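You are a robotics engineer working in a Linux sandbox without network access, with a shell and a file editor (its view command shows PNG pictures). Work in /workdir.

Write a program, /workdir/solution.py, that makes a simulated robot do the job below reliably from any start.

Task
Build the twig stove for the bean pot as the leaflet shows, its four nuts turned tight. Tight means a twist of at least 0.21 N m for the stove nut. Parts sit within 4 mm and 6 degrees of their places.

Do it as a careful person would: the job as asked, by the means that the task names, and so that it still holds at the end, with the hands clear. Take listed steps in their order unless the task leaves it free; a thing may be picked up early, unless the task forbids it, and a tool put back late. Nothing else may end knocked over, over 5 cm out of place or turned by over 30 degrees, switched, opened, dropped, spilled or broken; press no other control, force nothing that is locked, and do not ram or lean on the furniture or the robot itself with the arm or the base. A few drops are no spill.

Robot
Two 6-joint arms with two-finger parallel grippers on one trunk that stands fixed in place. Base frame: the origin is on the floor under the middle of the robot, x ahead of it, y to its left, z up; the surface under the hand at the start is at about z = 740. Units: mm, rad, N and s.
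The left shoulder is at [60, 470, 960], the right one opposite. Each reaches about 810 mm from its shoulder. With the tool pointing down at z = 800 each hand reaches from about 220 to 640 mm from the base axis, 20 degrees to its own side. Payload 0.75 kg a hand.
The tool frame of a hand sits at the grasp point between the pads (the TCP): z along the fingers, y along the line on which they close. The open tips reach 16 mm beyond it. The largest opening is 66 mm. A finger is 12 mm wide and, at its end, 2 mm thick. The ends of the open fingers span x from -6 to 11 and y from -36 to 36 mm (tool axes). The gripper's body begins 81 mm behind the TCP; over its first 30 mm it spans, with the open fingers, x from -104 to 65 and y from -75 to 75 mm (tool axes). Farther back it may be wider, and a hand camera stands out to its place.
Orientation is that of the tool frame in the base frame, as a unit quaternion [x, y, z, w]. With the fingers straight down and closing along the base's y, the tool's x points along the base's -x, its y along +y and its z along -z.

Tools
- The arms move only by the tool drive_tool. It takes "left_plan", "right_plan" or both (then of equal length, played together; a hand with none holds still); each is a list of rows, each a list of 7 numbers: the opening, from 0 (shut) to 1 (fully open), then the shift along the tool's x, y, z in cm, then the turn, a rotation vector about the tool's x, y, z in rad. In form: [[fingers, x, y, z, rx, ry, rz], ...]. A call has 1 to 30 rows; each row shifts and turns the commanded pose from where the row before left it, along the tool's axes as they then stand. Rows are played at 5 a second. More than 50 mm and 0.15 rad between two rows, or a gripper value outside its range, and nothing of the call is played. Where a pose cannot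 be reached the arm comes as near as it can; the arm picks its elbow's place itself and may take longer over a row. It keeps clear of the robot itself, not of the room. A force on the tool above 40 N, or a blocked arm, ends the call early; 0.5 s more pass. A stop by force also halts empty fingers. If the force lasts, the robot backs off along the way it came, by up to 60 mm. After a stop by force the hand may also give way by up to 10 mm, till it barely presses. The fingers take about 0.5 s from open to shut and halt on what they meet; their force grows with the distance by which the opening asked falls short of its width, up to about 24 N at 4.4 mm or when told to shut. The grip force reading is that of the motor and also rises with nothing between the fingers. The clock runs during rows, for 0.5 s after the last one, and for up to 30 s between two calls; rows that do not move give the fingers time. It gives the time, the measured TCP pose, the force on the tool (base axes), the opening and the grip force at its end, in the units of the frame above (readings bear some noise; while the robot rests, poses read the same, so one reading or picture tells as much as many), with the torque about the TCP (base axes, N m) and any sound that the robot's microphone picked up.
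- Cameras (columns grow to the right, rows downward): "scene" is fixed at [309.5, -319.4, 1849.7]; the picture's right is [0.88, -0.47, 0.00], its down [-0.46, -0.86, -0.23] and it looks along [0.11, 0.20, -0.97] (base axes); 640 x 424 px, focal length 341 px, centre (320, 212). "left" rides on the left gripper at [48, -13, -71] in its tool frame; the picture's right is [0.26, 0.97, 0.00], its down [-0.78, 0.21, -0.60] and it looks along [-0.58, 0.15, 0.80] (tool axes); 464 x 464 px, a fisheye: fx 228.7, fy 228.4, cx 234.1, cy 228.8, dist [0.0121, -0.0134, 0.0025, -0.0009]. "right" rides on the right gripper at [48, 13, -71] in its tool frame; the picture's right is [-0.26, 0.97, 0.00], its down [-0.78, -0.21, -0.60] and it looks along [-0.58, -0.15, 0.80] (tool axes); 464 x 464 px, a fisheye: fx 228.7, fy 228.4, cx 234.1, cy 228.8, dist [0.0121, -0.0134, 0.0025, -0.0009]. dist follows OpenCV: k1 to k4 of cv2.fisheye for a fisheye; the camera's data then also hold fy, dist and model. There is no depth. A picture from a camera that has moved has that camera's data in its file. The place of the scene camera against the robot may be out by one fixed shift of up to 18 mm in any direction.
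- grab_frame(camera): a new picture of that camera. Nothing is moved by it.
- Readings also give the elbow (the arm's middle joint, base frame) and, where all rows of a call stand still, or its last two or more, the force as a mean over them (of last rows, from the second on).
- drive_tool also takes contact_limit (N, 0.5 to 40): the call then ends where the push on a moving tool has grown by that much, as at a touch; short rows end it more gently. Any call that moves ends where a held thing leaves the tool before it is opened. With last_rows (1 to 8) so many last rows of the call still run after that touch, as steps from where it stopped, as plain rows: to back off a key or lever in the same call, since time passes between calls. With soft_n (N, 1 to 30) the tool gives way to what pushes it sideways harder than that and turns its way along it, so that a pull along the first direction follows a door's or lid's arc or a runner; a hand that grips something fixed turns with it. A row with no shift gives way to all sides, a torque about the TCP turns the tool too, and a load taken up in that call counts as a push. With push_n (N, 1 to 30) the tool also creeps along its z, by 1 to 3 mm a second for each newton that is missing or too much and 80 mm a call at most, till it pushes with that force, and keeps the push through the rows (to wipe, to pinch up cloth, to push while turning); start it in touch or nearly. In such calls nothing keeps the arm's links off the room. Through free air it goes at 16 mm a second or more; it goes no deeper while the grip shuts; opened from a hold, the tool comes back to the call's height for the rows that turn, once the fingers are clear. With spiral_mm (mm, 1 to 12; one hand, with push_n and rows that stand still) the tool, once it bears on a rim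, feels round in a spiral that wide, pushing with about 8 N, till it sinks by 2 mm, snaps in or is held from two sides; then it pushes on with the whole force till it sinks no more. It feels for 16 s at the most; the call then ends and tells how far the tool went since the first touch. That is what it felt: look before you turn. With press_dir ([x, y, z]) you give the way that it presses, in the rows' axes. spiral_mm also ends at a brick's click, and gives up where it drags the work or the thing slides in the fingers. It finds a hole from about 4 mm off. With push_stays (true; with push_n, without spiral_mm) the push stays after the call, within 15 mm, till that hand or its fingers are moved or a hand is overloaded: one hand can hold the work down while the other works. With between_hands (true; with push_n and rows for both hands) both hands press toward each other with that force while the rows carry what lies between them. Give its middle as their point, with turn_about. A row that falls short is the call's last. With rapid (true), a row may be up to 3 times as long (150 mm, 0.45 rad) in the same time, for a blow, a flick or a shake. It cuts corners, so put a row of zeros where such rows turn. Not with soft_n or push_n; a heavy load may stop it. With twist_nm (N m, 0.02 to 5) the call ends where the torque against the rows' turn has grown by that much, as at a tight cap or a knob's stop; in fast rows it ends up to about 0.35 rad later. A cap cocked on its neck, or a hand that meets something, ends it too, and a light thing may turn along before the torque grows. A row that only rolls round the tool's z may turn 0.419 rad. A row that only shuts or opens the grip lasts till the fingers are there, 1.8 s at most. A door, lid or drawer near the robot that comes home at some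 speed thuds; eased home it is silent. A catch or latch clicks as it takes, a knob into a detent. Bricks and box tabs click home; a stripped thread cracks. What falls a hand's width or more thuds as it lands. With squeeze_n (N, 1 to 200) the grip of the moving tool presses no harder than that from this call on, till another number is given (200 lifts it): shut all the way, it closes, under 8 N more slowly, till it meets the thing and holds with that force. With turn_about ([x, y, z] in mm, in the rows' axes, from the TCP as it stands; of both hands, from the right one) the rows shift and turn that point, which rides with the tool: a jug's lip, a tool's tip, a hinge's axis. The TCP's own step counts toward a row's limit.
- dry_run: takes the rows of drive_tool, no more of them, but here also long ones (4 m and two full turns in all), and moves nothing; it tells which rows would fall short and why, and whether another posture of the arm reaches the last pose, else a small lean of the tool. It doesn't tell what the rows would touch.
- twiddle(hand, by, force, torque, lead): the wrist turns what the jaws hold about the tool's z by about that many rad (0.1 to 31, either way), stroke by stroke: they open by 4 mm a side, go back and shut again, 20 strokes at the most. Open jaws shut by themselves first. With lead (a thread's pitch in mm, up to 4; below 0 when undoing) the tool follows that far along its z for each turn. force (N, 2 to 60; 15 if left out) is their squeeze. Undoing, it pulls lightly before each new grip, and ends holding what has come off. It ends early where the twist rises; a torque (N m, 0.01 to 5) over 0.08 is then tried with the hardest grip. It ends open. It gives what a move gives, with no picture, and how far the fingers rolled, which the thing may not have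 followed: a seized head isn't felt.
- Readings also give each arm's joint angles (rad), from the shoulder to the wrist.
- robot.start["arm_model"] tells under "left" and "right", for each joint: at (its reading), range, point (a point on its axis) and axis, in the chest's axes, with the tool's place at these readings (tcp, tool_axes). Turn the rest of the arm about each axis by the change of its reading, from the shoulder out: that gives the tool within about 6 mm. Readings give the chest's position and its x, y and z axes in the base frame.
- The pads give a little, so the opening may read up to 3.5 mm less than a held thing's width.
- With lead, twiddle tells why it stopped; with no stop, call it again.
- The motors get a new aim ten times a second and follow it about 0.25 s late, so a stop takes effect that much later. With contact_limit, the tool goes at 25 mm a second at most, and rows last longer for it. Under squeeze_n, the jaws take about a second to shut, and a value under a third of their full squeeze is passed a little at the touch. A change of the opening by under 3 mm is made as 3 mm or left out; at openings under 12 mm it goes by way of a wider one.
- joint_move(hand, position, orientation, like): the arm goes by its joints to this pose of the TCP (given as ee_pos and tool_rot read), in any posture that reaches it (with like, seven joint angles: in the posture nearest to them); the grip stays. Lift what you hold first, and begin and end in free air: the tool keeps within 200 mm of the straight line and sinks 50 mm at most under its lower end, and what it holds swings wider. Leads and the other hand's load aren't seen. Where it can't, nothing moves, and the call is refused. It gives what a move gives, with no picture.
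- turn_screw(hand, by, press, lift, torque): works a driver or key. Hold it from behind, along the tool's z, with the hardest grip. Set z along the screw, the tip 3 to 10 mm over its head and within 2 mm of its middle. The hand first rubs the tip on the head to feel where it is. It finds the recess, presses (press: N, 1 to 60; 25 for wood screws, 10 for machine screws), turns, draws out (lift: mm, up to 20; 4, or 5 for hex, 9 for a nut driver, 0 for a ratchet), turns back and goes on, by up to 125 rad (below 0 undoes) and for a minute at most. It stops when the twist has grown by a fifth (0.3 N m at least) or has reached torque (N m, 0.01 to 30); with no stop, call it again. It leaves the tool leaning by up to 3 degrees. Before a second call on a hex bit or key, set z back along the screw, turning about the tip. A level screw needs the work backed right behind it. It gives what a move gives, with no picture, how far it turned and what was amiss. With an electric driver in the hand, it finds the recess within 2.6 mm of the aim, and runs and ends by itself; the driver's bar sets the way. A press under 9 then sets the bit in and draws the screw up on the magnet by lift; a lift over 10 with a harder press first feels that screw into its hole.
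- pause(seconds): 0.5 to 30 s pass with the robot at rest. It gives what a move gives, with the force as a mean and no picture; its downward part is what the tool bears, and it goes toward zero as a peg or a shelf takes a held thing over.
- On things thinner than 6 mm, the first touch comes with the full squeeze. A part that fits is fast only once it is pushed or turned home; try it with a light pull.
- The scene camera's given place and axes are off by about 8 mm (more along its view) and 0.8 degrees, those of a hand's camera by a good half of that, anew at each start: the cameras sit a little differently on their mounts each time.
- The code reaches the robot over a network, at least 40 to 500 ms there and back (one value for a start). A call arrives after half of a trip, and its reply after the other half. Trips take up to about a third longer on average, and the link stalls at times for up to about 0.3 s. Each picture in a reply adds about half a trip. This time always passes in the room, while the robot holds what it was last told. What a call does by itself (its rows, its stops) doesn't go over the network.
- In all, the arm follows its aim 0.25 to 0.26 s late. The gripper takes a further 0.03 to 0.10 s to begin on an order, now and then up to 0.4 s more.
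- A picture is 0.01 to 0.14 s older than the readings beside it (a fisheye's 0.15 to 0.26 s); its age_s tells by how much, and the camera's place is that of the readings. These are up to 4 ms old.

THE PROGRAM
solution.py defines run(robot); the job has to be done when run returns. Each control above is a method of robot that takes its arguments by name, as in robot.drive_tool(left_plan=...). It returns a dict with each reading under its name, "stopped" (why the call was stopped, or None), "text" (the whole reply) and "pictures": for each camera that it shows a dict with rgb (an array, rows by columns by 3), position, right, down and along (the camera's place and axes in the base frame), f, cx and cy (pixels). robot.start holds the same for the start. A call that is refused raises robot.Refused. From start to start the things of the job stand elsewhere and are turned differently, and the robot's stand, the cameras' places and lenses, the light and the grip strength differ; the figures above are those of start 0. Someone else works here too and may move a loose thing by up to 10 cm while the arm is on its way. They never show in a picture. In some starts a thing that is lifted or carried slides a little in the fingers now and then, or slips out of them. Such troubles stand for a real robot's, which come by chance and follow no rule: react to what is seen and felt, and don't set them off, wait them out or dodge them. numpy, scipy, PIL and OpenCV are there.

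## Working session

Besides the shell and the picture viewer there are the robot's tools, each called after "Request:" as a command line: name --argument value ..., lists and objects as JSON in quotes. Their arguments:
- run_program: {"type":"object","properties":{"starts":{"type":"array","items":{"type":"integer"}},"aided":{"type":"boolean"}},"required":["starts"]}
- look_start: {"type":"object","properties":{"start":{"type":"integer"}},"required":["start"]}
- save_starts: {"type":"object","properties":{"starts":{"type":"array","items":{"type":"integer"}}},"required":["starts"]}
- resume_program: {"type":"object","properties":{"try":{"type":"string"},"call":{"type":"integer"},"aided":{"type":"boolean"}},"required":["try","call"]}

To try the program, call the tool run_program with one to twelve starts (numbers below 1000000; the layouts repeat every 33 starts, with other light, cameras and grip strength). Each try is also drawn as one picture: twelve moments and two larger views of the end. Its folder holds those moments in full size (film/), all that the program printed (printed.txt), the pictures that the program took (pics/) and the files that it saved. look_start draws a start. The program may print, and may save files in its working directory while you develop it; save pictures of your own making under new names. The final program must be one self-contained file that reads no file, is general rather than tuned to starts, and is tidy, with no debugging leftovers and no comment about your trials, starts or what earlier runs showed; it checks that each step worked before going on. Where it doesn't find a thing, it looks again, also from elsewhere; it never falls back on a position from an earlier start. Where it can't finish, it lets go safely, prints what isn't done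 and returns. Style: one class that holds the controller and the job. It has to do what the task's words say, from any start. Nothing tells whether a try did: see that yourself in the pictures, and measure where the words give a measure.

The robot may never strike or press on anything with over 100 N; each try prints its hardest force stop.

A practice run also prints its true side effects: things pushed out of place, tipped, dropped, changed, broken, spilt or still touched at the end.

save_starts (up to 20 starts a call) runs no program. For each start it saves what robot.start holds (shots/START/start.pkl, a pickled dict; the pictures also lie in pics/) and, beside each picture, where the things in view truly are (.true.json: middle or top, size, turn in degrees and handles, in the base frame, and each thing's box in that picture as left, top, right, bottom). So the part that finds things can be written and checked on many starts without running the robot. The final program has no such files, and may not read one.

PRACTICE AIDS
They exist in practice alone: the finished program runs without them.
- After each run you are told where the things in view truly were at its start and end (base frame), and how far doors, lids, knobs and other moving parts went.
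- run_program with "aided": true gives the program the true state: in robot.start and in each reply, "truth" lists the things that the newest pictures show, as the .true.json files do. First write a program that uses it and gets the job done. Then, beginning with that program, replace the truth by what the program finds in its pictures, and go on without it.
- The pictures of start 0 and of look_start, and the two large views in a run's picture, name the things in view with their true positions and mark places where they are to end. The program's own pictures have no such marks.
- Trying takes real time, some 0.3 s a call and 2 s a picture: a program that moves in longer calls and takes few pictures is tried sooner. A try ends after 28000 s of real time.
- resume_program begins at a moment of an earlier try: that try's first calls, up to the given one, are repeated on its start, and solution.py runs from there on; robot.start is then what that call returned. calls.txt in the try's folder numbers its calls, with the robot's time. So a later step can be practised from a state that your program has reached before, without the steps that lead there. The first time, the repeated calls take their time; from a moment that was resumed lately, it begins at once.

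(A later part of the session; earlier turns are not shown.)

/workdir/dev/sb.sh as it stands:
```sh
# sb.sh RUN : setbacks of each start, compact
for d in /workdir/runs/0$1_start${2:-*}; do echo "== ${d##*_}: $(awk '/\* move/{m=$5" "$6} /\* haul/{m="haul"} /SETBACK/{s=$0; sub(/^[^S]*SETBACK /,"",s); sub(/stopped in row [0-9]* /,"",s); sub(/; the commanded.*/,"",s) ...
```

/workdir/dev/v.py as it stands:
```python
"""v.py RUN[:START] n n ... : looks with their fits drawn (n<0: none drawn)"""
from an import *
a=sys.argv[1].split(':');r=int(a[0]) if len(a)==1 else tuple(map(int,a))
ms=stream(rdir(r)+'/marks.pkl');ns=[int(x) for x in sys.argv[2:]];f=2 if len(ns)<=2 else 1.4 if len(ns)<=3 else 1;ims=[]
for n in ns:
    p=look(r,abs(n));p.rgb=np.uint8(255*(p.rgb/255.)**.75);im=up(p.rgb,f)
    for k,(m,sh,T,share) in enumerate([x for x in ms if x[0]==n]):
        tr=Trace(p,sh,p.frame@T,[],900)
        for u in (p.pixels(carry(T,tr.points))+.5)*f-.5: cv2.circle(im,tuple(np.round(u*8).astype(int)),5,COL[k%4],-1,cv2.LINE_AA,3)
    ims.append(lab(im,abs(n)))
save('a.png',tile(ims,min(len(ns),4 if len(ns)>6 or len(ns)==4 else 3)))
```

```bash
cd /workdir/dev; sh sb.sh 61 | cut -c1-220 | head -150
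```

```text
== start36: [67] fire brick: TEST DROP|[135] fire brick: fingers did not get fire brick|[182] fire brick: fire brick has slid in fingers|[220] wall: TEST DROP|[239] wall: TEST DROP|[248] wall: no hand can take wall to it
== start41: [63] fire brick: TEST DROP|[106] fire brick: TEST DROP|[119] fire brick: fire brick is not where it was|[140] fire brick: hand has met something|[157] fire brick: (right hand): force|[200] fire brick: fire br
== start45: [111] fire brick: TEST DROP|[163] wall: TEST DROP|[182] wall: TEST DROP|[195] wall: wall is not where it was|[214] wall: TEST DROP|[234] wall: TEST DROP|[250] wall: fingers did not get wall|[260] wall: no han
== start52: [64] haul: (right hand): arm was blocked|[111] fire brick: TEST DROP|[180] fire brick: hand has met something|[201] fire brick: TEST DROP|[245] wall: TEST DROP|[265] wall: TEST DROP|[287] wall: a straight mov
```

```bash
cd /workdir/dev; wc -l src/*.py; cat src/i_handle.py
```

```text
   124 src/a_head.py
   207 src/b_shape.py
   190 src/c_parts.py
   297 src/d_vision.py
   168 src/d_wsearch.py
   234 src/e_arm.py
    59 src/f_calib.py
   265 src/g_robot.py
   112 src/h_find.py
   167 src/h_plan.py
   304 src/i_handle.py
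   188 src/j_job.py
  2315 total
    # ---- taking and putting

    def find_again(self, arm, part):
        """Measures the pose of a loose part anew from close by.

        Sheets show edge on and are easily mistaken. The grate also fits when it is out by one bar.
        """
        picture = self.look(arm)
        if part.kind in SHEETS:
            match = self.locate(picture, part, part.pose, doubt((3, 2, 2.5), (1.5, 0.5, 1)))
        else:
            spread = doubt((4, 4, 2), (1.5, 1.5, 5) if part.kind.small else (1, 1, 2), inverse(part.pose) @ pose(part.middle))
            match = self.locate(picture, part, part.pose, spread, part.pose)
            if part.kind is GRATES:
                match = max((self.locate(picture, part, match.pose @ pose(Y * bars * BAR_PITCH), spread / 4)
                             for bars in (-1, 1, 0)), key=merit)
        self.note('again', part.kind.name, match.share, match.length, match.surprise, show(inverse(part.pose) @ match.pose)) #DEV
        if match.share < 0.46 - 0.01 * self.setbacks:
            raise Setback(f"the {part.kind.name} is not where it was")
        part.pose = match.pose

    def check_hold(self, arm, picture, turn=5):
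        """Measures how the hand holds its load, unless it is hidden; it may slide and turn (degrees) between the pads."""
        part, pinch = arm.load, arm.grip @ pose(PINCH)
        loose, edge_on = part.kind is TOPS, part.kind in SHEETS and picture.arm is arm
        slips = [to_change(pose(-PINCH) @ arm.hold @ pinch) * [1, 0, 1, loose, 1, loose]]
        slips += [slips[0] - np.r_[depth * Z, 0 * Z] for depth in (12, 25, 40) if depth < part.shape.middle[2]]
        slips += [np.r_[0 * Y, angle * DEG * Y] for angle in (-40, -20, 0, 20, 40) if self.setbacks]
        guesses = [arm.tool @ pose(PINCH) @ from_change(slip) @ inverse(pinch) for slip in slips]
        shift = 0.7 if edge_on else (2.5, 0.4, 2.5) if picture.arm is arm else 3
        spread = doubt(shift, (4, 5, 3) if loose else (0.7, turn, 0.7), pinch)
        match = self.locate(picture, part, guesses[0], spread, *guesses * (self.setbacks > 0 or not edge_on))
        if part.kind.small:
            unmoved = self.locate(picture, part, part.pose, spread / 16)
            match = unmoved if unmoved.share > match.share - 0.05 else match
        self.note('hold', arm.width, match.share, int(match.length), match.surprise, show(pose(-PINCH) @ inverse(arm.tool) @ match.pose @ pinch)) #DEV
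        if match.length < 100:
            return
        if match.share < 0.3:
            raise Setback(f"the {part.kind.name} does not sit in the hand as it did")
        part.pose, arm.hold = match.pose, inverse(arm.tool) @ match.pose

    def sight(self, picture, place):
        """The pose of the place as the picture shows it, by its host or, if that is hidden, by the board."""
        for mark in (place.host, self.board):
            match = self.drift(picture, mark)
            if match.length > 300 and match.share > 0.4:
                return match.pose @ inverse(mark.pose) @ place.pose
            if match.length > 300 and mark is not self.board:
                raise Setback("the stove is not where it was")
        return place.pose

    def inspect(self, arm, part, place):
        """Checks that the part is in its place; gives the place's pose as the arm sees it, and the part's offset."""
        picture, play = self.look(arm), 3.5 * (part.kind is NUTS)
        frame = self.sight(picture, place)
        spread = doubt((1.5, 1.5, 1.5 + play / 2), 3 if part.kind.small else 0.5, pose(part.shape.middle))
        match = Fit([picture], part.shape, frame @ pose(play * Z), spread, self.screens(picture, part)).best()
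        self.mark(picture, part.shape, match) #DEV
        self.say('seated', part.kind.name, match.share, match.surprise, show(inverse(frame) @ match.pose)) #DEV
        if not place.bears_out(match):
            raise Setback(f"the {part.kind.name} is not where it was put")
        return frame, carry(inverse(frame), match.pose[:3, 3])

    def grasp(self, arm, tool, width, name, extra=0.0):
        """Comes down to this pose of the tool, and shuts the fingers on a thing of this width, or up to `extra` more."""
        self.settle(arm, backed(tool, 20), PINCH, (2.5, 2.5, 5))
        self.settle(arm, tool, PINCH, (1.5, 1.5, 2))
        self.set_fingers(arm, 0)
        self.note('gripped', arm.width, width, extra, self.robot.last[arm.side + '_finger_force']) #DEV
        if not -3.5 < arm.width - width < 2.5 + extra or arm.width < 0.6:
            raise Setback(f"the fingers did not get the {name}")

    def prise(self, arm, part, skew):
        """Raises a slab that is pinched askew about its foot, till it lies along the fingers."""
        grip = inverse(part.pose @ skew.seeming()) @ arm.tool
        tools = [part.pose @ skew.seeming(share) @ grip for share in np.linspace(0, 1, 7)]
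        self.play(arm, self.pace(arm, arm.solve(pose(arm.trim) @ tools), 5), rest=1)
        self.note('prised', arm.width, arm.force) #DEV
        part.pose = part.pose @ skew.rise(1)

    def take(self, arm, part, tool, width, skew):
        """Grips the part at this pose of the tool and lifts it clear."""
        grip, extra = inverse(part.pose) @ tool, skew.extra() if skew else 0
        self.travel(arm, backed(tool, 33 if part.kind in SLABS else 28), min(width + extra + 2 * part.kind.gape, 66))
        self.find_again(arm, part)
        if far_apart(tool, part.pose @ grip):
            raise Setback(f"the {part.kind.name} has moved")
        self.grasp(arm, part.pose @ grip, width, part.kind.name, 1.5 * extra)
        if skew:
            self.prise(arm, part, skew)
            grip = inverse(skew.rise(1)) @ skew.seeming(1) @ inverse(skew.seeming()) @ grip
        arm.load, arm.grip, arm.hold = part, grip, inverse(arm.tool) @ part.pose
        self.slide(arm, raised(arm.tool, self.depth(part) + 12), 6, rest=1)
        self.check_hold(arm, self.look(arm))

    def watch(self, arm, place):
        """Takes the other hand to where it sees the face of a sheet that this one is about to lower into its place."""
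        watcher, target = self.other(arm), place.over(place.pose, place.entry)[:3, 3]
        bulk = [Thing(thing.shape, raised(thing.pose, rise)) for thing in arm.bulk() for rise in (40, -40, -120)]
        cost, tool = self.viewpoint(watcher, target, 230, 45 * DEG, arm.bulk()[:3], self.things() + bulk, [], 930,
                                    place.pose[:3, 1])
        self.say('watch', cost, tool is not None and carry(inverse(place.pose) @ tool, watcher.mount[:3, 3]).round()) #DEV
        if cost < 6:
            self.swing(watcher, watcher.target)
            self.fly(watcher, tool, 66)

    def aim(self, arm, place, fold, turn=2):
        """The tool's pose that has the load in its place, by a fresh look. A troublesome load is laid aside by feel."""
        if not self.other(arm).parked:
            self.look(arm) #DEV
            self.check_hold(arm, self.steady(self.look(self.other(arm)), place.host), turn)
            return place.pose @ fold @ inverse(arm.hold)
        picture = self.look(arm)
        if place.entry or self.setbacks < 3:
            self.check_hold(arm, picture, turn)
        return self.sight(picture, place) @ fold @ inverse(arm.hold)

    @staticmethod
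    def astray(arm, place, tool):
        """How far the load's foot is above its place, at the most, and how far it is beside it."""
        (x0, y0, z0), (x1, y1, _) = arm.load.shape.bounds
        foot = carry(arm.hold, [(0, 0, 0)] if arm.load.kind.round else list(itertools.product((x0, x1), (y0, y1), [z0])))
        misses = carry(arm.tool, foot) - carry(tool, foot)
        return (misses @ place.up).max(), norm(np.cross(misses, place.up)).max()

    def lower(self, arm, place, tool, start, end):
        """Lowers the load from one height over its place to another; if it meets something, rubs it round on that."""
        def offset():
            return carry(arm.tool, arm.hold[:3, 3]) - carry(tool, arm.hold[:3, 3])

        for wanted in np.arange(start - 3, end - 9, -3):
            self.slide(arm, place.over(tool, wanted))
            height = offset() @ place.up
            self.note('lower', wanted, -offset(), arm.force) #DEV
            if height < end + 1.5:
                return
            if height < wanted + 6:
                arm.trim = np.clip(arm.trim + 0.5 * (height * place.up - offset()), -9, 9)
                continue
            if place.entry:
                self.rub(arm, place.over(tool, height - 6))
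            if not end + 1.5 < offset() @ place.up < height - 3.5:
                return

    def rub(self, arm, tool):
        """Moves round this pose of the tool in a spiral."""
        shares = np.linspace(0, 1, 28)
        spiral = np.interp(shares, (0, 0.75, 1), (1, 4, 0)) * np.exp(7j * np.pi * shares)
        shifts = np.c_[spiral.real, spiral.imag, 0 * shares] + arm.trim
        self.play(arm, [arm.solve(arm.leaned(pose(shift) @ tool)) for shift in shifts], rest=1)
        self.note('rubbed', (tool - arm.tool)[:3, 3], arm.force) #DEV

    def insert(self, arm, place, fold):
        """Brings the load down into its place: first a little way in, and if it got there, all the way."""
        planned, entered = inverse(arm.hold), 0.9 * place.entry - 2
        tool = self.aim(arm, place, fold, 5)
        for attempt in range(5):
            if far_apart(planned, inverse(arm.hold)):
                raise Setback(f"the {arm.load.kind.name} has slid in the fingers")
            self.settle(arm, place.over(tool, place.entry + 8), arm.hold[:3, 3], (1.2, 1.2, 4))
            tool = self.aim(arm, place, fold, 5 if attempt else 2)
            self.lower(arm, place, tool, place.entry + 8, max(entered - 6 - place.entry / 25, place.fall))
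            tool = self.aim(arm, place, fold)
            height, aside = self.astray(arm, place, tool)
            self.note('in', attempt, height, aside, rotation_vector(tool @ inverse(arm.tool)) / DEG) #DEV
            if place.fall + 2.5 < height < entered and aside < (5.5 + attempt / 2 if arm.load.kind in SHEETS else 9):
                self.slide(arm, place.over(tool, min(place.fall + 9, height)), 5)
                self.lower(arm, place, tool, min(place.fall + 9, height), place.fall)
                tool = self.aim(arm, place, fold)
                height, aside = self.astray(arm, place, tool)
                self.note('down', attempt, height, aside, rotation_vector(tool @ inverse(arm.tool)) / DEG) #DEV
            if height < place.fall + (4 + place.entry / 25 if place.entry else 11) and aside < 9:
                self.say('inserted', arm.load.kind.name, attempt, height, aside) #DEV
                return
        raise Setback(f"the {arm.load.kind.name} does not go into its place")

    def withdraw(self, arm):
        self.play(arm, self.pace(arm, arm.rise(arm.target, arm.tool_at(arm.target)[2, 3] + 38), 8), rest=1)

    def let_go(self, arm):
        """Opens the fingers a little, if they are shut, and draws them up; if their backs are wedged, they narrow first."""
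        arm.load = None
        if not arm.opening:
            self.set_fingers(arm, min(max(arm.width + 11, 14), 66))
        if arm.width < arm.opening - 3:
            self.note('wedged', arm.width) #DEV
            self.set_fingers(arm, max(arm.width - 3.2, 5))
        self.withdraw(arm)

    def best_place(self, arm, places):
        """The best of these places, and the load's fold there; it is let go higher if the fingers lack room."""
        folds, least, best = arm.load.kind.folds, np.inf, None
        for extra, place in itertools.product((0, 4, 8, 16, 30, 45), places):
            onward = min(place.onward, 60) + 1.5 * extra
            if onward < least and extra <= (max(place.entry / 2 - place.fall, 0) if place.entry else 8):
                place = Place(place.host, place.frame, place.entry, place.fall + extra)
                tools = place.over(place.pose, place.fall) @ folds @ inverse(arm.hold)
                efforts = self.effort(arm, tools, min(arm.width + 10, 66), place.entry + 10 - place.fall, self.things())
                if efforts.min() + onward < least:
                    least, best = efforts.min() + onward, (place, folds[efforts.argmin()])
        self.note('put', least, best and best[0].fall) #DEV
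        if not best:
            raise Setback(f"the {arm.load.kind.name} can't be put down as it is held")
        return best

    def put(self, arm, places):
        """Puts the load in the best of these places, and checks that it stays there."""
        part, (place, fold) = arm.load, self.best_place(arm, places)
        self.travel(arm, place.over(place.pose, place.entry + 14) @ fold @ inverse(arm.hold))
        self.checkpoint('hover') #DEV
        self.note('joints', arm.joints) #DEV
        if part.kind in SHEETS and place.host is self.base:
            self.watch(arm, place)
        self.insert(arm, place, fold)
        self.let_go(arm)
        part.pose = place.pose
        if place.host is self.board:
            self.find_again(arm, part)
        else:
            self.inspect(arm, part, place)

    def move(self, part, places):
        """Takes the part, unless a hand has it already, and puts it in the best of these places."""
        self.in_work, arm = part, self.holder(part)
        if arm is None:
            effort, arm, *grip = self.first_move(part, places)
            self.say('move', part.kind.name, effort, arm.side, len(places), '' if not grip[2] else ('skew', round(grip[2].angle / DEG), show(grip[2].quarter)[4])) #DEV
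            if np.isinf(effort):
                raise Setback(f"no hand can take the {part.kind.name} to its place")
            self.take(arm, part, *grip)
        self.put(arm, places)

    # ---- turning the nuts

    def stroke(self, seat):
        """The arm and the tool's poses for the best clockwise stroke about the stud of this seat."""
        options = []
        for arm, grip in itertools.product(self.arms, NUTS.grips[NUTS.grips[:, 2, 2] < -0.6]):
            tools = seat.over(seat.pose, 2) @ spins(36)[::-1] @ grip
            efforts = self.effort(arm, tools.copy(), 42, 25, self.things(*self.loose(NUTS)))
            for count in (4, 6, 8, 10, 12, 15, 20, 29):
                arcs = (np.arange(36)[:, None] + np.arange(count)) % 36
                arc = arcs[efforts[arcs].max(1).argmin()]
                options.append((efforts[arc].max() + 3 * (1 + grip[2, 2]) + 15 / count, arm, tools[arc]))
        effort, arm, tools = min(options, key=lambda option: option[0])
        self.say('stroke', effort, arm.side, len(tools), np.arccos(-tools[0, 2, 2]) / DEG) #DEV
        if np.isinf(effort):
            raise Setback("no hand can turn the nut")
        return arm, tools

    def roll(self, arm, tools, opening, stride, **options):
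        """Sets the fingers and takes the tool through these poses; tells whether a limit of twist ended that."""
        arm.opening = opening
        path = self.pace(arm, [arm.target, *arm.solve(pose(arm.trim) @ tools)], stride)
        stopped = self.play(arm, [arm.target, *path], **options)
        if not opening and not 20 < arm.width < 31:
            raise Setback("the fingers did not get the nut on its stud")
        return stopped

    def wrench(self, arm, tools):
        """Turns on in small steps, till the fingers have slipped over a corner of the nut if that is fast.

        Gives the greatest twist beyond that of the wrist's own friction.
        """
        steps, twists = between(tools[0], tools[3], np.linspace(0, 1.5, 10)), []
        self.roll(arm, steps[:2], 42, 30, rest=3)
        idle = max(arm.twist, 0)
        for step in steps[2:, None]:
            self.roll(arm, step, 0, 30, rest=2)
            twists.append(arm.twist - idle)
        self.say('wrench', arm.side, idle, np.array(twists), arm.width, self.robot.last[arm.side + '_finger_force']) #DEV
        return max(twists)

    def tighten(self, nut, seat):
        """Turns the nut down in quick strokes till it bites, and then wrenches it tight."""
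        arm, tools = self.stroke(seat)
        self.travel(arm, seat.over(tools[0], 25), 42)
        frame, offset = self.inspect(arm, nut, seat)
        tools = frame @ pose(offset * [1, 1, 0]) @ inverse(seat.pose) @ tools
        self.settle(arm, tools[0], PINCH, (2, 2, 2))
        down = offset[2] < 1.5
        for _ in range(int(36 * (max(offset[2], 0) + 1.5) / (len(tools) - 1)) + 8):
            if down:
                twist, done = self.wrench(arm, tools), 3
                if twist > TIGHT + 0.04 - 0.02 * min(self.setbacks, 6):
                    self.let_go(arm)
                    if self.inspect(arm, nut, seat)[1][2] > 3 + self.setbacks / 4:
                        raise Setback("the nut binds before it is down")
                    if twist < TIGHT:
                        print(f"Not sure to be tight: the fingers slip on a nut at {twist:.2f} N m.")
                    return
                down = twist > 0.6 * TIGHT
            else:
                down = self.roll(arm, tools, 0, 105, rapid=True, twist_nm=TIGHT + 0.04)
                done = norm(arm.solve(tools) - arm.joints).argmin()
                self.note('stroked', down, done, arm.width, arm.twist) #DEV
                if down:
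                    self.swing(arm, arm.target)
            self.roll(arm, tools[done::-1], 42, 125, rapid=True)
            miss = carry(tools[0], PINCH) - carry(arm.tool, PINCH)
            self.note('    back', miss) #DEV
            arm.trim = np.clip(arm.trim + 0.3 * miss, -9, 9)
        raise Setback("the nut does not get tight")
```

```bash
cd /workdir/dev; cat src/j_job.py; cat src/b_shape.py | sed -n 95,207p
```

```text
    # ---- getting the base within reach

    def dragged(self, pinch, step, count):
        """The base's poses while this point of it is dragged by so many steps; it swerves like a trailer."""
        frames = [self.base.pose]
        for _ in range(count):
            point, centre = carry(frames[-1], [pinch, -18 * X]) * [1, 1, 0]
            swerve = np.cross(point - centre, step) / (98 ** 2 + norm(point - centre) ** 2)
            frames.append(pose(point + step) @ turned(swerve) @ pose(-point) @ frames[-1])
        return np.array(frames[1:])

    def remoteness(self, frame):
        """By how much a base at this pose is too far ahead, and too far for the left arm to carry the top there."""
        return np.maximum([max(frame[0, 3] - 445, (frame @ BARS.seats[0])[0, 3] - 430),
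                           norm((frame[:3, 3] - self.left.shoulder)[:2]) - 648], 0)

    def haul(self):
        """The best way to drag the base within reach: its poses on the way, the arm, the tool's pose, its shift,
        and the grip's width. None if there is little to gain."""
        things = self.things(*self.stove(), *self.loose(NUTS, RESTS, BARS))
        options = []
        for (grips, width), angle in itertools.product(BASE_GRIPS, range(80, 181, 10)):
            step = 10 * rotation(Z * angle * DEG)[:, 0]
            frames = self.dragged(carry(grips[0], PINCH), step, 18)
            borne = carry_all(inverse(self.board.pose) @ frames, FEET)[..., 0].min(1) > BOARD.bounds[0, 0] + 5
            able = np.cumprod(borne & (clearance(frames, BASE.balls, things) > 6))
            for count in np.flatnonzero(able) + 1:
                gain = (self.remoteness(self.base.pose) - self.remoteness(frames[count - 1])) @ (1, 3)
                swerve = norm(rotation_vector(frames[count - 1] @ inverse(self.base.pose)))
                if gain > 25:
                    options.append((count + 20 * swerve - gain, frames[:count], grips, count * step, width))
        for _, frames, grips, way, width in sorted(options, key=lambda option: option[0])[:150]:
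            tools = np.array([self.base.pose @ grips] * 2)
            efforts = np.array([self.effort(arm, pose(way) @ some, width + 18, 28, things)
                                + self.effort(arm, some, width + 18, 28, things + self.stove())
                                + 25 * (1 - np.abs(some[:, :3, 1] @ unit(way)))
                                + np.abs(np.cross(some[:, :3, 3] - arm.shoulder, unit(way))[:, 2]) / 100
                                for arm, some in zip(self.arms, tools)])
            side, grip = np.unravel_index(efforts.argmin(), efforts.shape)
            if efforts.min() < 14:
                self.say('haul', way.round(), efforts.min(), side, carry(grips[0], PINCH).round(), show(frames[-1])[[0, 1, 5]]) #DEV
                return frames, self.arms[side], tools[side, grip], way, width
        return None

    def set_aside(self, part, *shunned):
        """Puts the part clear of the shunned things; best upright, and off the middle, where parts change hands."""
        places = self.parkings(part, *shunned)
        for place in places:
            place.onward = (self.putting(part, place, *shunned).min() + 3 * (1 - place.pose[2, 2])
                            + 3 * (abs(place.pose[1, 3]) < 165))
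        self.move(part, places)

    def make_room(self, frames):
        """Sets aside the small parts that the base would run into on its way, or that the stove would hem in."""
        sweep = [Thing(STOVE, frame) for frame in frames[::-3]]
        for part in self.loose(NUTS, RESTS, BARS):
            gap = clearance(part.pose[None], part.shape.balls, sweep, 100.0)[0]
            if (self.holder(part) or gap < 14 * (len(frames) > 1)
                    or gap < 100 and self.taking(part, sweep[0])[0].min() > self.taking(part)[0].min() + 3):
                self.set_aside(part, *sweep)

    def drag(self, arm, tool, way, width):
        """Takes the base at this pose of the tool, and shifts the tool by this way."""
        self.in_work, grip = self.base, inverse(self.base.pose) @ tool
        self.travel(arm, raised(tool, 28), width + 18)
        self.grasp(arm, self.sight(self.look(arm), Place(self.base, grip)), width, "base")
        start, gone = arm.tool, np.zeros(3)
        strain = 0.09 * np.sign(arm.solve(pose(way) @ start) - arm.joints) * np.eye(6)[0]
        self.play(arm, self.pace(arm, [arm.target, arm.target + strain], 12))
        for share in np.minimum(np.arange(13, norm(way) + 50, 13) / norm(way), 1):
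            goal = arm.solve(pose(share * way) @ start) + arm.target - arm.joints
            self.play(arm, self.pace(arm, [arm.target, np.clip(goal, arm.joints - 0.16, arm.joints + 0.16)], 8))
            step = (arm.tool - start)[:3, 3] * [1, 1, 0] - gone
            self.shift_stove(self.dragged(carry(grip, PINCH), step, 1)[0] @ inverse(self.base.pose))
            gone += step
            self.note('drawn', (arm.tool - start)[:3, 3], arm.width, (arm.target - arm.joints)[:3]) #DEV
            if (way - gone) @ unit(way) < 4:
                break
        self.play(arm, self.pace(arm, [arm.target, arm.joints], 12))
        self.let_go(arm)
        self.find_stove()
        self.in_work = None

    def arrange(self):
        """Gets the base within reach, and clears the room around it.

        Where the ash pan or the grate would bar its way, the base stays until they are in it.
        """
        for _ in range(3):
            frames, *pull = self.haul() or [[self.base.pose]]
            if self.step is PANS and self.remoteness(frames[-1])[1] > 15:
                return
            self.make_room(frames)
            if not pull:
                return
            self.drag(*pull)

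    # ---- the job

    def fit_next(self):
        """Fits one more part of the present step."""
        kind = self.step
        if not self.loose(kind):
            self.search([kind] * len(self.vacant(kind)), [], 4)
        if not self.loose(kind):
            raise Setback(f"no {kind.name} was found")
        part, seat = self.next_pair(self.loose(kind), self.vacant(kind))
        self.in_work = part
        for _ in range(4):
            if not seat.has(part):
                direct = not self.holder(part) and self.first_move(part, [seat])[0] < 1.5 * RELAY_EFFORT
                self.move(part, [seat] if direct else self.relays(part, seat))
        if not seat.has(part):
            raise Setback(f"the {kind.name} gets no nearer to its place")
        if kind is NUTS:
            self.checkpoint('nut on') #DEV
            self.tighten(part, seat)
        part.pose, part.fitted, self.in_work = seat.pose, True, None
        self.checkpoint('fitted ' + kind.name) #DEV

    def recover(self):
        """Gets the hands free after a setback, and looks where the work is now."""
        for arm in self.arms:
            if not arm.parked:
                self.play(arm, self.pace(arm, [arm.target, arm.joints], 12), rest=2)
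                seats = self.seats(self.step) if arm.load and arm.load.kind is self.step else []
                if arm.load and arm.width > 0.6 and not any(seat.guides(arm.load) for seat in seats):
                    self.withdraw(arm)
                else:
                    self.let_go(arm)
                self.swing(arm, arm.target)
        work = self.in_work
        if work and self.off_stove(work) < 60:
            self.find_stove()
        if work in self.parts and not self.holder(work):
            self.find_part(work)

    def persist(self, action, tries):
        """Does a piece of the job, afresh after each setback; tells whether it came off."""
        for self.setbacks in range(tries):
            try:
                if self.setbacks:
                    self.recover()
                action()
                return True
            except (Setback, self.robot.Refused) as setback:
                self.note('SETBACK', setback) #DEV
                print(f"Setback: {setback}")
        return False

    def finish(self):
        """Puts down what a hand may still hold, and takes both hands clear."""
        self.in_work = None
        for arm in self.arms:
            if arm.load and not self.setbacks:
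                self.put(arm, [Place(place.host, place.frame, place.entry, place.fall, 0.0)
                               for place in self.parkings(arm.load)])
            elif arm.load:
                tools = np.array([raised(arm.tool, -drop) for drop in range(0, 400, 2)])
                self.slide(arm, tools[np.argmax(clearance(tools, arm.balls(), self.things()) < 2)], 6)
                self.let_go(arm)
            self.park(arm)

    def build(self):
        """Does the whole job, and prints how it ended."""
        undone = [kind for kind in STEPS for _ in kind.seats]
        if self.persist(self.get_bearings, 3):
            self.checkpoint('searched') #DEV
            undone = self.assemble(undone)
        self.persist(self.finish, 4)
        print(f"Not fitted: {', '.join(kind.name for kind in undone)}." if undone else "The stove is built.")

    def assemble(self, kinds):
        """Fits such parts in turn, till one fails; gives the kinds of those that are left."""
        for index, self.step in enumerate(kinds):
            if self.step in (PANS, BRICKS) and len(self.vacant(BRICKS)) == 3:
                if not self.persist(self.arrange, 8):
                    self.persist(self.recover, 2)
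                    self.persist(self.finish, 3)
                self.checkpoint('drawn') #DEV
            if not self.persist(self.fit_next, 10):
                return kinds[index:]
        return []


def run(robot):
    StoveBuilder(robot).build()
        square = ways[:, :1] ** 2 + ways[:, 1:2] ** 2
        nearest = -(dx * ways[:, :1] + dy * ways[:, 1:2]) / square
        half = np.sqrt(np.maximum(nearest ** 2 - (dx * dx + dy * dy - rods[:, 2] ** 2) / square, 0))
        return nearest - half, nearest + half

    @staticmethod
    def _through_slabs(points, ways, low, high):
        enter, leave = 0.0, np.inf
        for axis in range(points.shape[1]):
            first = (low[:, axis] - points[:, axis, None]) / ways[:, axis, None]
            second = (high[:, axis] - points[:, axis, None]) / ways[:, axis, None]
            enter = np.maximum(enter, np.minimum(first, second))
            leave = np.minimum(leave, np.maximum(first, second))
        return enter, leave

    def hides(self, points, eye, margin=-0.05):
        """Which points the solid, grown by the margin, hides from the eye."""
        ways = unit(eye - points) + 1e-9
        enter, leave = self._through_slabs(points, ways, self.bounds[:1] - margin, self.bounds[1:] + margin)
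        hidden = (enter < leave)[:, 0]
        if not hidden.any():
            return hidden
        points, ways = points[hidden], ways[hidden]
        rods = self.rods + margin * np.array([0, 0, 1, -1, 1])
        box_in, box_out = self._through_slabs(points, ways, self.low - margin, self.high + margin)
        end_in, end_out = self._through_slabs(points[:, 2:], ways[:, 2:], rods[:, 3:4], rods[:, 4:])
        rod_in, rod_out = self._through_circles(points, ways, rods)
        enter = np.hstack([box_in, np.maximum(end_in, rod_in)])
        leave = np.hstack([box_out, np.minimum(end_out, rod_out)])
        struck = (enter < leave) & (enter < norm(eye - points)[:, None])
        for bore in self.bores - margin * np.array([0, 0, 1, 0, 0]):
            bore_in, bore_out = self._through_circles(points, ways, bore[None])
            struck &= (enter < bore_in) | (leave > bore_out)
        hidden[hidden] = struck.any(1)
        return hidden


class Thing:
    """A shape at a pose. A part of the stove also has a kind."""

    def __init__(self, shape, frame, kind=None):
        self.shape, self.pose, self.kind, self.fitted = shape, frame, kind, False

    @property
    def middle(self):
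        return carry(self.pose, self.shape.middle)


class Place:
    """Where a part can be put: a pose on the base, the top or the board.

    entry: the height over it at which the part begins to be guided
    fall: the height over it at which the part is let go
    onward: the effort of getting the part from here to its seat
    """

    def __init__(self, host, frame, entry=0.0, fall=0.0, onward=np.inf):
        self.host, self.frame, self.entry, self.fall, self.onward = host, frame, entry, fall, onward

    @property
    def pose(self):
        return self.host.pose @ self.frame

    @property
    def up(self):
        return self.host.pose[:3, 2]

    def over(self, frames, height):
        return raised(frames, height, self.up)

    def bears_out(self, match):
        """Whether a match begun here shows a part that is here; one that has gone deep in can't be far off."""
        return match.share > 0.48 and match.surprise < 20 + self.entry / 2

    def guides(self, part):
        """Whether the part is so far in that it would slide home."""
        offset = carry(inverse(self.pose), part.pose[:3, 3])
        return norm(offset[:2]) < 7 and offset[2] < self.entry / 2

    def has(self, part):
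        """Whether the part sits here; a nut may still be up on its stud."""
        seen = inverse(self.pose) @ part.pose
        askew = min(norm(rotation_vector(seen @ fold)) for fold in part.kind.folds)
        return (norm(seen[:2, 3]) < 3.5 and -3.5 < seen[2, 3] < max(3.5, 1.2 * self.fall)
                and askew < (12 if part.kind.round else 4) * DEG)


def screened(points, eye, things):
    """Which of the points the things hide from the eye."""
    hidden = np.zeros(len(points), bool)
    for thing in things:
        back = inverse(thing.pose)
        hidden |= thing.shape.hides(carry(back, points), carry(back, eye), 0.7)
    return hidden


def clearance(frames, balls, things, most=30.0):
    """For each frame, the least gap between the things and the balls that ride in that frame."""
    centres = carry_all(frames, balls[:, :3])
    radii = np.broadcast_to(balls[:, 3], centres.shape[:2])
    gaps = np.full(radii.shape, most)
    for thing in things:
        near = norm(centres - thing.middle) < thing.shape.radius + radii + gaps
        local = carry(inverse(thing.pose), centres[near])
        close = norm(local - np.clip(local, *thing.shape.bounds)) <= np.maximum(radii[near] + gaps[near], 0)
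        near[near] = close
        gaps[near] = np.minimum(gaps[near], thing.shape.distance(local[close]) - radii[near])
    return gaps.min(1)


def gap_at(point, things):
    return min(thing.shape.distance(carry(inverse(thing.pose), [point]))[0] for thing in things)
```

```bash
cd /workdir; for s in 36 41 45 52; do echo == $s; grep -n -i -E "seated fire|setback|TEST|Not done|inserted fire" runs/061_start$s/log.txt | cut -c1-190; done
```

```text
== 36
17:[67 134] SETBACK TEST DROP
55:[101 206] * inserted fire brick 0 -1.33 1.1
58:[104 210] * seated fire brick 0.9 1.68 [-1.  -0.3 -1.2  0.   0.4  0.1]
84:[125 237] * inserted fire brick 0 -0.28 1.43
86:[128 242] * seated fire brick 0.9 2.05 [ 0.4  1.5 -1.3  0.1  0.3 -0. ]
94:[135 270] SETBACK the fingers did not get the fire brick
127:[182 404] SETBACK the fire brick has slid in the fingers
158:[207 450] * inserted fire brick 0 0.2 0.7
161:[210 455] * seated fire brick 0.8 3.72 [ 0.1  1.2 -1.7  0.6 -0.2 -0.4]
172:[220 474] SETBACK TEST DROP
189:[239 517] SETBACK TEST DROP
197:[248 531] SETBACK no hand can take the stove wall to its place
205:[257 553] SETBACK no hand can take the stove wall to its place
213:[266 576] SETBACK no hand can take the stove wall to its place
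221:[275 600] SETBACK no hand can take the stove wall to its place
229:[284 624] SETBACK no hand can take the stove wall to its place
365:[396 820] SETBACK TEST DROP
517:[515 1014] SETBACK stopped in row 19 (right hand): the force on the tool passed its limit at 40 N (the readings are from after the stop); the commanded pose is now the measured one
655:[587 1129] SETBACK stopped in row 14 (right hand): the force on the tool passed its limit at 40 N (the readings are from after the stop); the commanded pose is now the measured one
718:[623 1193] SETBACK the stove wall has slid in the fingers
885:[711 1325] SETBACK TEST DROP
1122:[832 1507] SETBACK TEST DROP
== 41
15:[63 149] SETBACK TEST DROP
49:[93 208] * inserted fire brick 0 1.34 0.39
52:[96 213] * seated fire brick 0.88 0.95 [ 1.1 -0.5 -0.7 -0.2 -0.1  0.1]
63:[106 232] SETBACK TEST DROP
74:[119 273] SETBACK the fire brick is not where it was
90:[140 335] SETBACK the hand has met something
105:[157 379] SETBACK stopped in row 7 (right hand): the force on the tool passed its limit at 40 N (the readings are from after the stop); the commanded pose is now the measured one
176:[193 464] * inserted fire brick 0 1.11 1.28
181:[196 470] * seated fire brick 0.83 3.96 [ 1.1  1.1 -1.4  0.4 -0.7  0.2]
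189:[200 491] SETBACK the fire brick has moved
216:[217 531] SETBACK no hand can take the fire brick to its place
242:[234 586] SETBACK no hand can take the fire brick to its place
277:[257 667] SETBACK the hand has met something
308:[278 727] SETBACK the fire brick has moved
335:[296 767] SETBACK no hand can take the fire brick to its place
361:[313 819] SETBACK no hand can take the fire brick to its place
387:[330 875] SETBACK no hand can take the fire brick to its place
413:[347 930] SETBACK no hand can take the fire brick to its place
444:[368 1003] SETBACK the fire brick has moved
== 45
28:[72 133] * inserted fire brick 0 0.26 1.1
30:[75 137] * seated fire brick 0.83 7.17 [ 1.6 -0.7  2.5 -0.3  0.5 -0.6]
56:[97 167] * inserted fire brick 0 0.08 0.6
58:[100 171] * seated fire brick 0.91 1.79 [ 0.3  0.2 -0.9 -0.2 -0.5  0.1]
70:[111 192] SETBACK TEST DROP
107:[149 268] * inserted fire brick 0 1.34 0.58
110:[152 272] * seated fire brick 0.95 0.91 [ 0.8  0.4 -1.1 -0.  -0.1 -0. ]
121:[163 296] SETBACK TEST DROP
138:[182 353] SETBACK TEST DROP
147:[195 396] SETBACK the stove wall is not where it was
165:[214 440] SETBACK TEST DROP
184:[234 502] SETBACK TEST DROP
197:[250 547] SETBACK the fingers did not get the stove wall
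205:[260 561] SETBACK no hand can take the stove wall to its place
359:[378 799] SETBACK the stove wall is not where it was
368:[390 836] SETBACK the stove wall is not where it was
386:[409 883] SETBACK TEST DROP
477:[488 1025] SETBACK the stove wall has slid in the fingers
491:[508 1069] SETBACK the stove wall has slid in the fingers
500:[521 1098] SETBACK the stove wall has slid in the fingers
540:[563 1174] SETBACK the stove wall does not sit in the hand as it did
554:[583 1218] SETBACK the stove wall has slid in the fingers
586:[611 1264] SETBACK the stove wall is not where it was
651:[674 1397] SETBACK TEST DROP
666:[692 1446] SETBACK the fingers did not get the stove wall
674:[702 1460] SETBACK no hand can take the stove wall to its place
682:[711 1493] SETBACK no hand can take the stove wall to its place
690:[720 1526] SETBACK no hand can take the stove wall to its place
698:[729 1559] SETBACK no hand can take the stove wall to its place
706:[738 1591] SETBACK no hand can take the stove wall to its place
714:[747 1623] SETBACK no hand can take the stove wall to its place
722:[756 1655] SETBACK no hand can take the stove wall to its place
730:[765 1688] SETBACK no hand can take the stove wall to its place
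== 52
13:[64 142] SETBACK stopped in row 5 (right hand): the arm was blocked; the commanded pose is now the measured one
70:[98 210] * inserted fire brick 0 -0.08 0.47
74:[101 214] * seated fire brick 0.81 0.91 [-0.3  0.1 -1.3  0.1  0.2  0. ]
92:[111 234] SETBACK TEST DROP
163:[150 332] * inserted fire brick 0 2.01 1.7
207:[172 373] * inserted fire brick 0 1.79 0.43
212:[175 377] * seated fire brick 0.85 1.42 [-0.  -0.  -0.9  0.3  0.3  0.2]
223:[180 386] SETBACK the hand has met something
259:[201 430] SETBACK TEST DROP
322:[232 493] * inserted fire brick 0 0.14 0.73
327:[235 498] * seated fire brick 0.88 2.23 [ 0.9  0.6 -1.3  0.4 -0.3  0.3]
345:[245 520] SETBACK TEST DROP
378:[265 564] SETBACK TEST DROP
417:[287 623] SETBACK a straight move would leave the arm's reach
561:[346 729] SETBACK the stove wall does not go into its place
566:[349 736] SETBACK the stove wall can't be put down as it is held
571:[352 745] SETBACK the stove wall can't be put down as it is held
576:[355 754] SETBACK the stove wall can't be put down as it is held
581:[358 763] SETBACK the stove wall can't be put down as it is held
586:[361 770] SETBACK the stove wall can't be put down as it is held
591:[364 777] SETBACK the stove wall can't be put down as it is held
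```

```bash
cd /workdir/dev; cat stub_drop.py; ls ../runs/061_start36 | head -30; ls ../runs/061_start36/looks | tail -3; grep -n "seated" ../runs/061_start36/log.txt | cut -c1-150
```

```text
import sys,time
sys.path.insert(0,'/workdir/dev')
from dv import *
import lib
lib.print=lambda *a:None
class Drop(Dev):
    MOST=40
    def put(s,arm,places):
        part=arm.load
        if part.kind in SLABS and not getattr(part,'dropped',0) and (part.kind is not BRICKS or s.random.random()<.5):
            part.dropped=1
            place,fold=s.best_place(arm,places)
            tool=place.over(place.pose,place.entry+14)@fold@inverse(arm.hold)
            legs=s.route(arm,arm.solve(arm.leaned(tool)),s.things())
            path=np.vstack([s.pace(arm,leg,st) for leg,st in zip(legs,(30,42,25)) if len(leg)>1])
            k=int(s.random.integers(4,12));s.play(arm,path[:k]);s.set_fingers(arm,arm.width+8);arm.load=None
            s.checkpoint('dropped')
            raise Setback('TEST DROP')
        part.dropped=1
        super().put(arm,places)
def run(robot):
    try:
        b=Drop(robot);b.get_bearings();b.random=np.random.default_rng(int(b.base.pose[0,3]*100))
        print([k.name for k in b.assemble([BRICKS]*3+[WALLS]*3+[FRONTS])])
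    except SystemExit as x: print(x)
calls.txt
ck_104.pkl
ck_114.pkl
ck_128.pkl
ck_181.pkl
ck_195.pkl
ck_210.pkl
ck_220.pkl
ck_239.pkl
ck_308.pkl
ck_352.pkl
ck_385.pkl
ck_396.pkl
ck_418.pkl
ck_482.pkl
ck_531.pkl
ck_54.pkl
ck_563.pkl
ck_603.pkl
ck_639.pkl
ck_67.pkl
ck_670.pkl
ck_700.pkl
ck_711.pkl
ck_733.pkl
ck_774.pkl
ck_817.pkl
ck_832.pkl
ck_853.pkl
ck_87.pkl
0909.pkl
0910.pkl
0913.pkl
58:[104 210] * seated fire brick 0.9 1.68 [-1.  -0.3 -1.2  0.   0.4  0.1]
86:[128 242] * seated fire brick 0.9 2.05 [ 0.4  1.5 -1.3  0.1  0.3 -0. ]
161:[210 455] * seated fire brick 0.8 3.72 [ 0.1  1.2 -1.7  0.6 -0.2 -0.4]
355:[385 798] * seated stove wall 0.85 1.42 [ 0.6 -0.7  0.9 -0.2 -0.4  0.2]
866:[700 1302] * seated stove wall 0.9 0.55 [ 0.7 -0.2 -0.4  0.  -0.3 -0.1]
1095:[817 1480] * seated stove wall 0.92 1.59 [ 0.4  0.9  1.1 -0.1 -0.3  0.1]
1276:[913 1653] * seated stove front 0.88 0.24 [-0.5  0.1  0.6  0.   0.1  0. ]
```

```bash
cd /workdir/dev; python v.py 61:36 -210 -385 -700 -913 && echo ok
```

```text
ok
```

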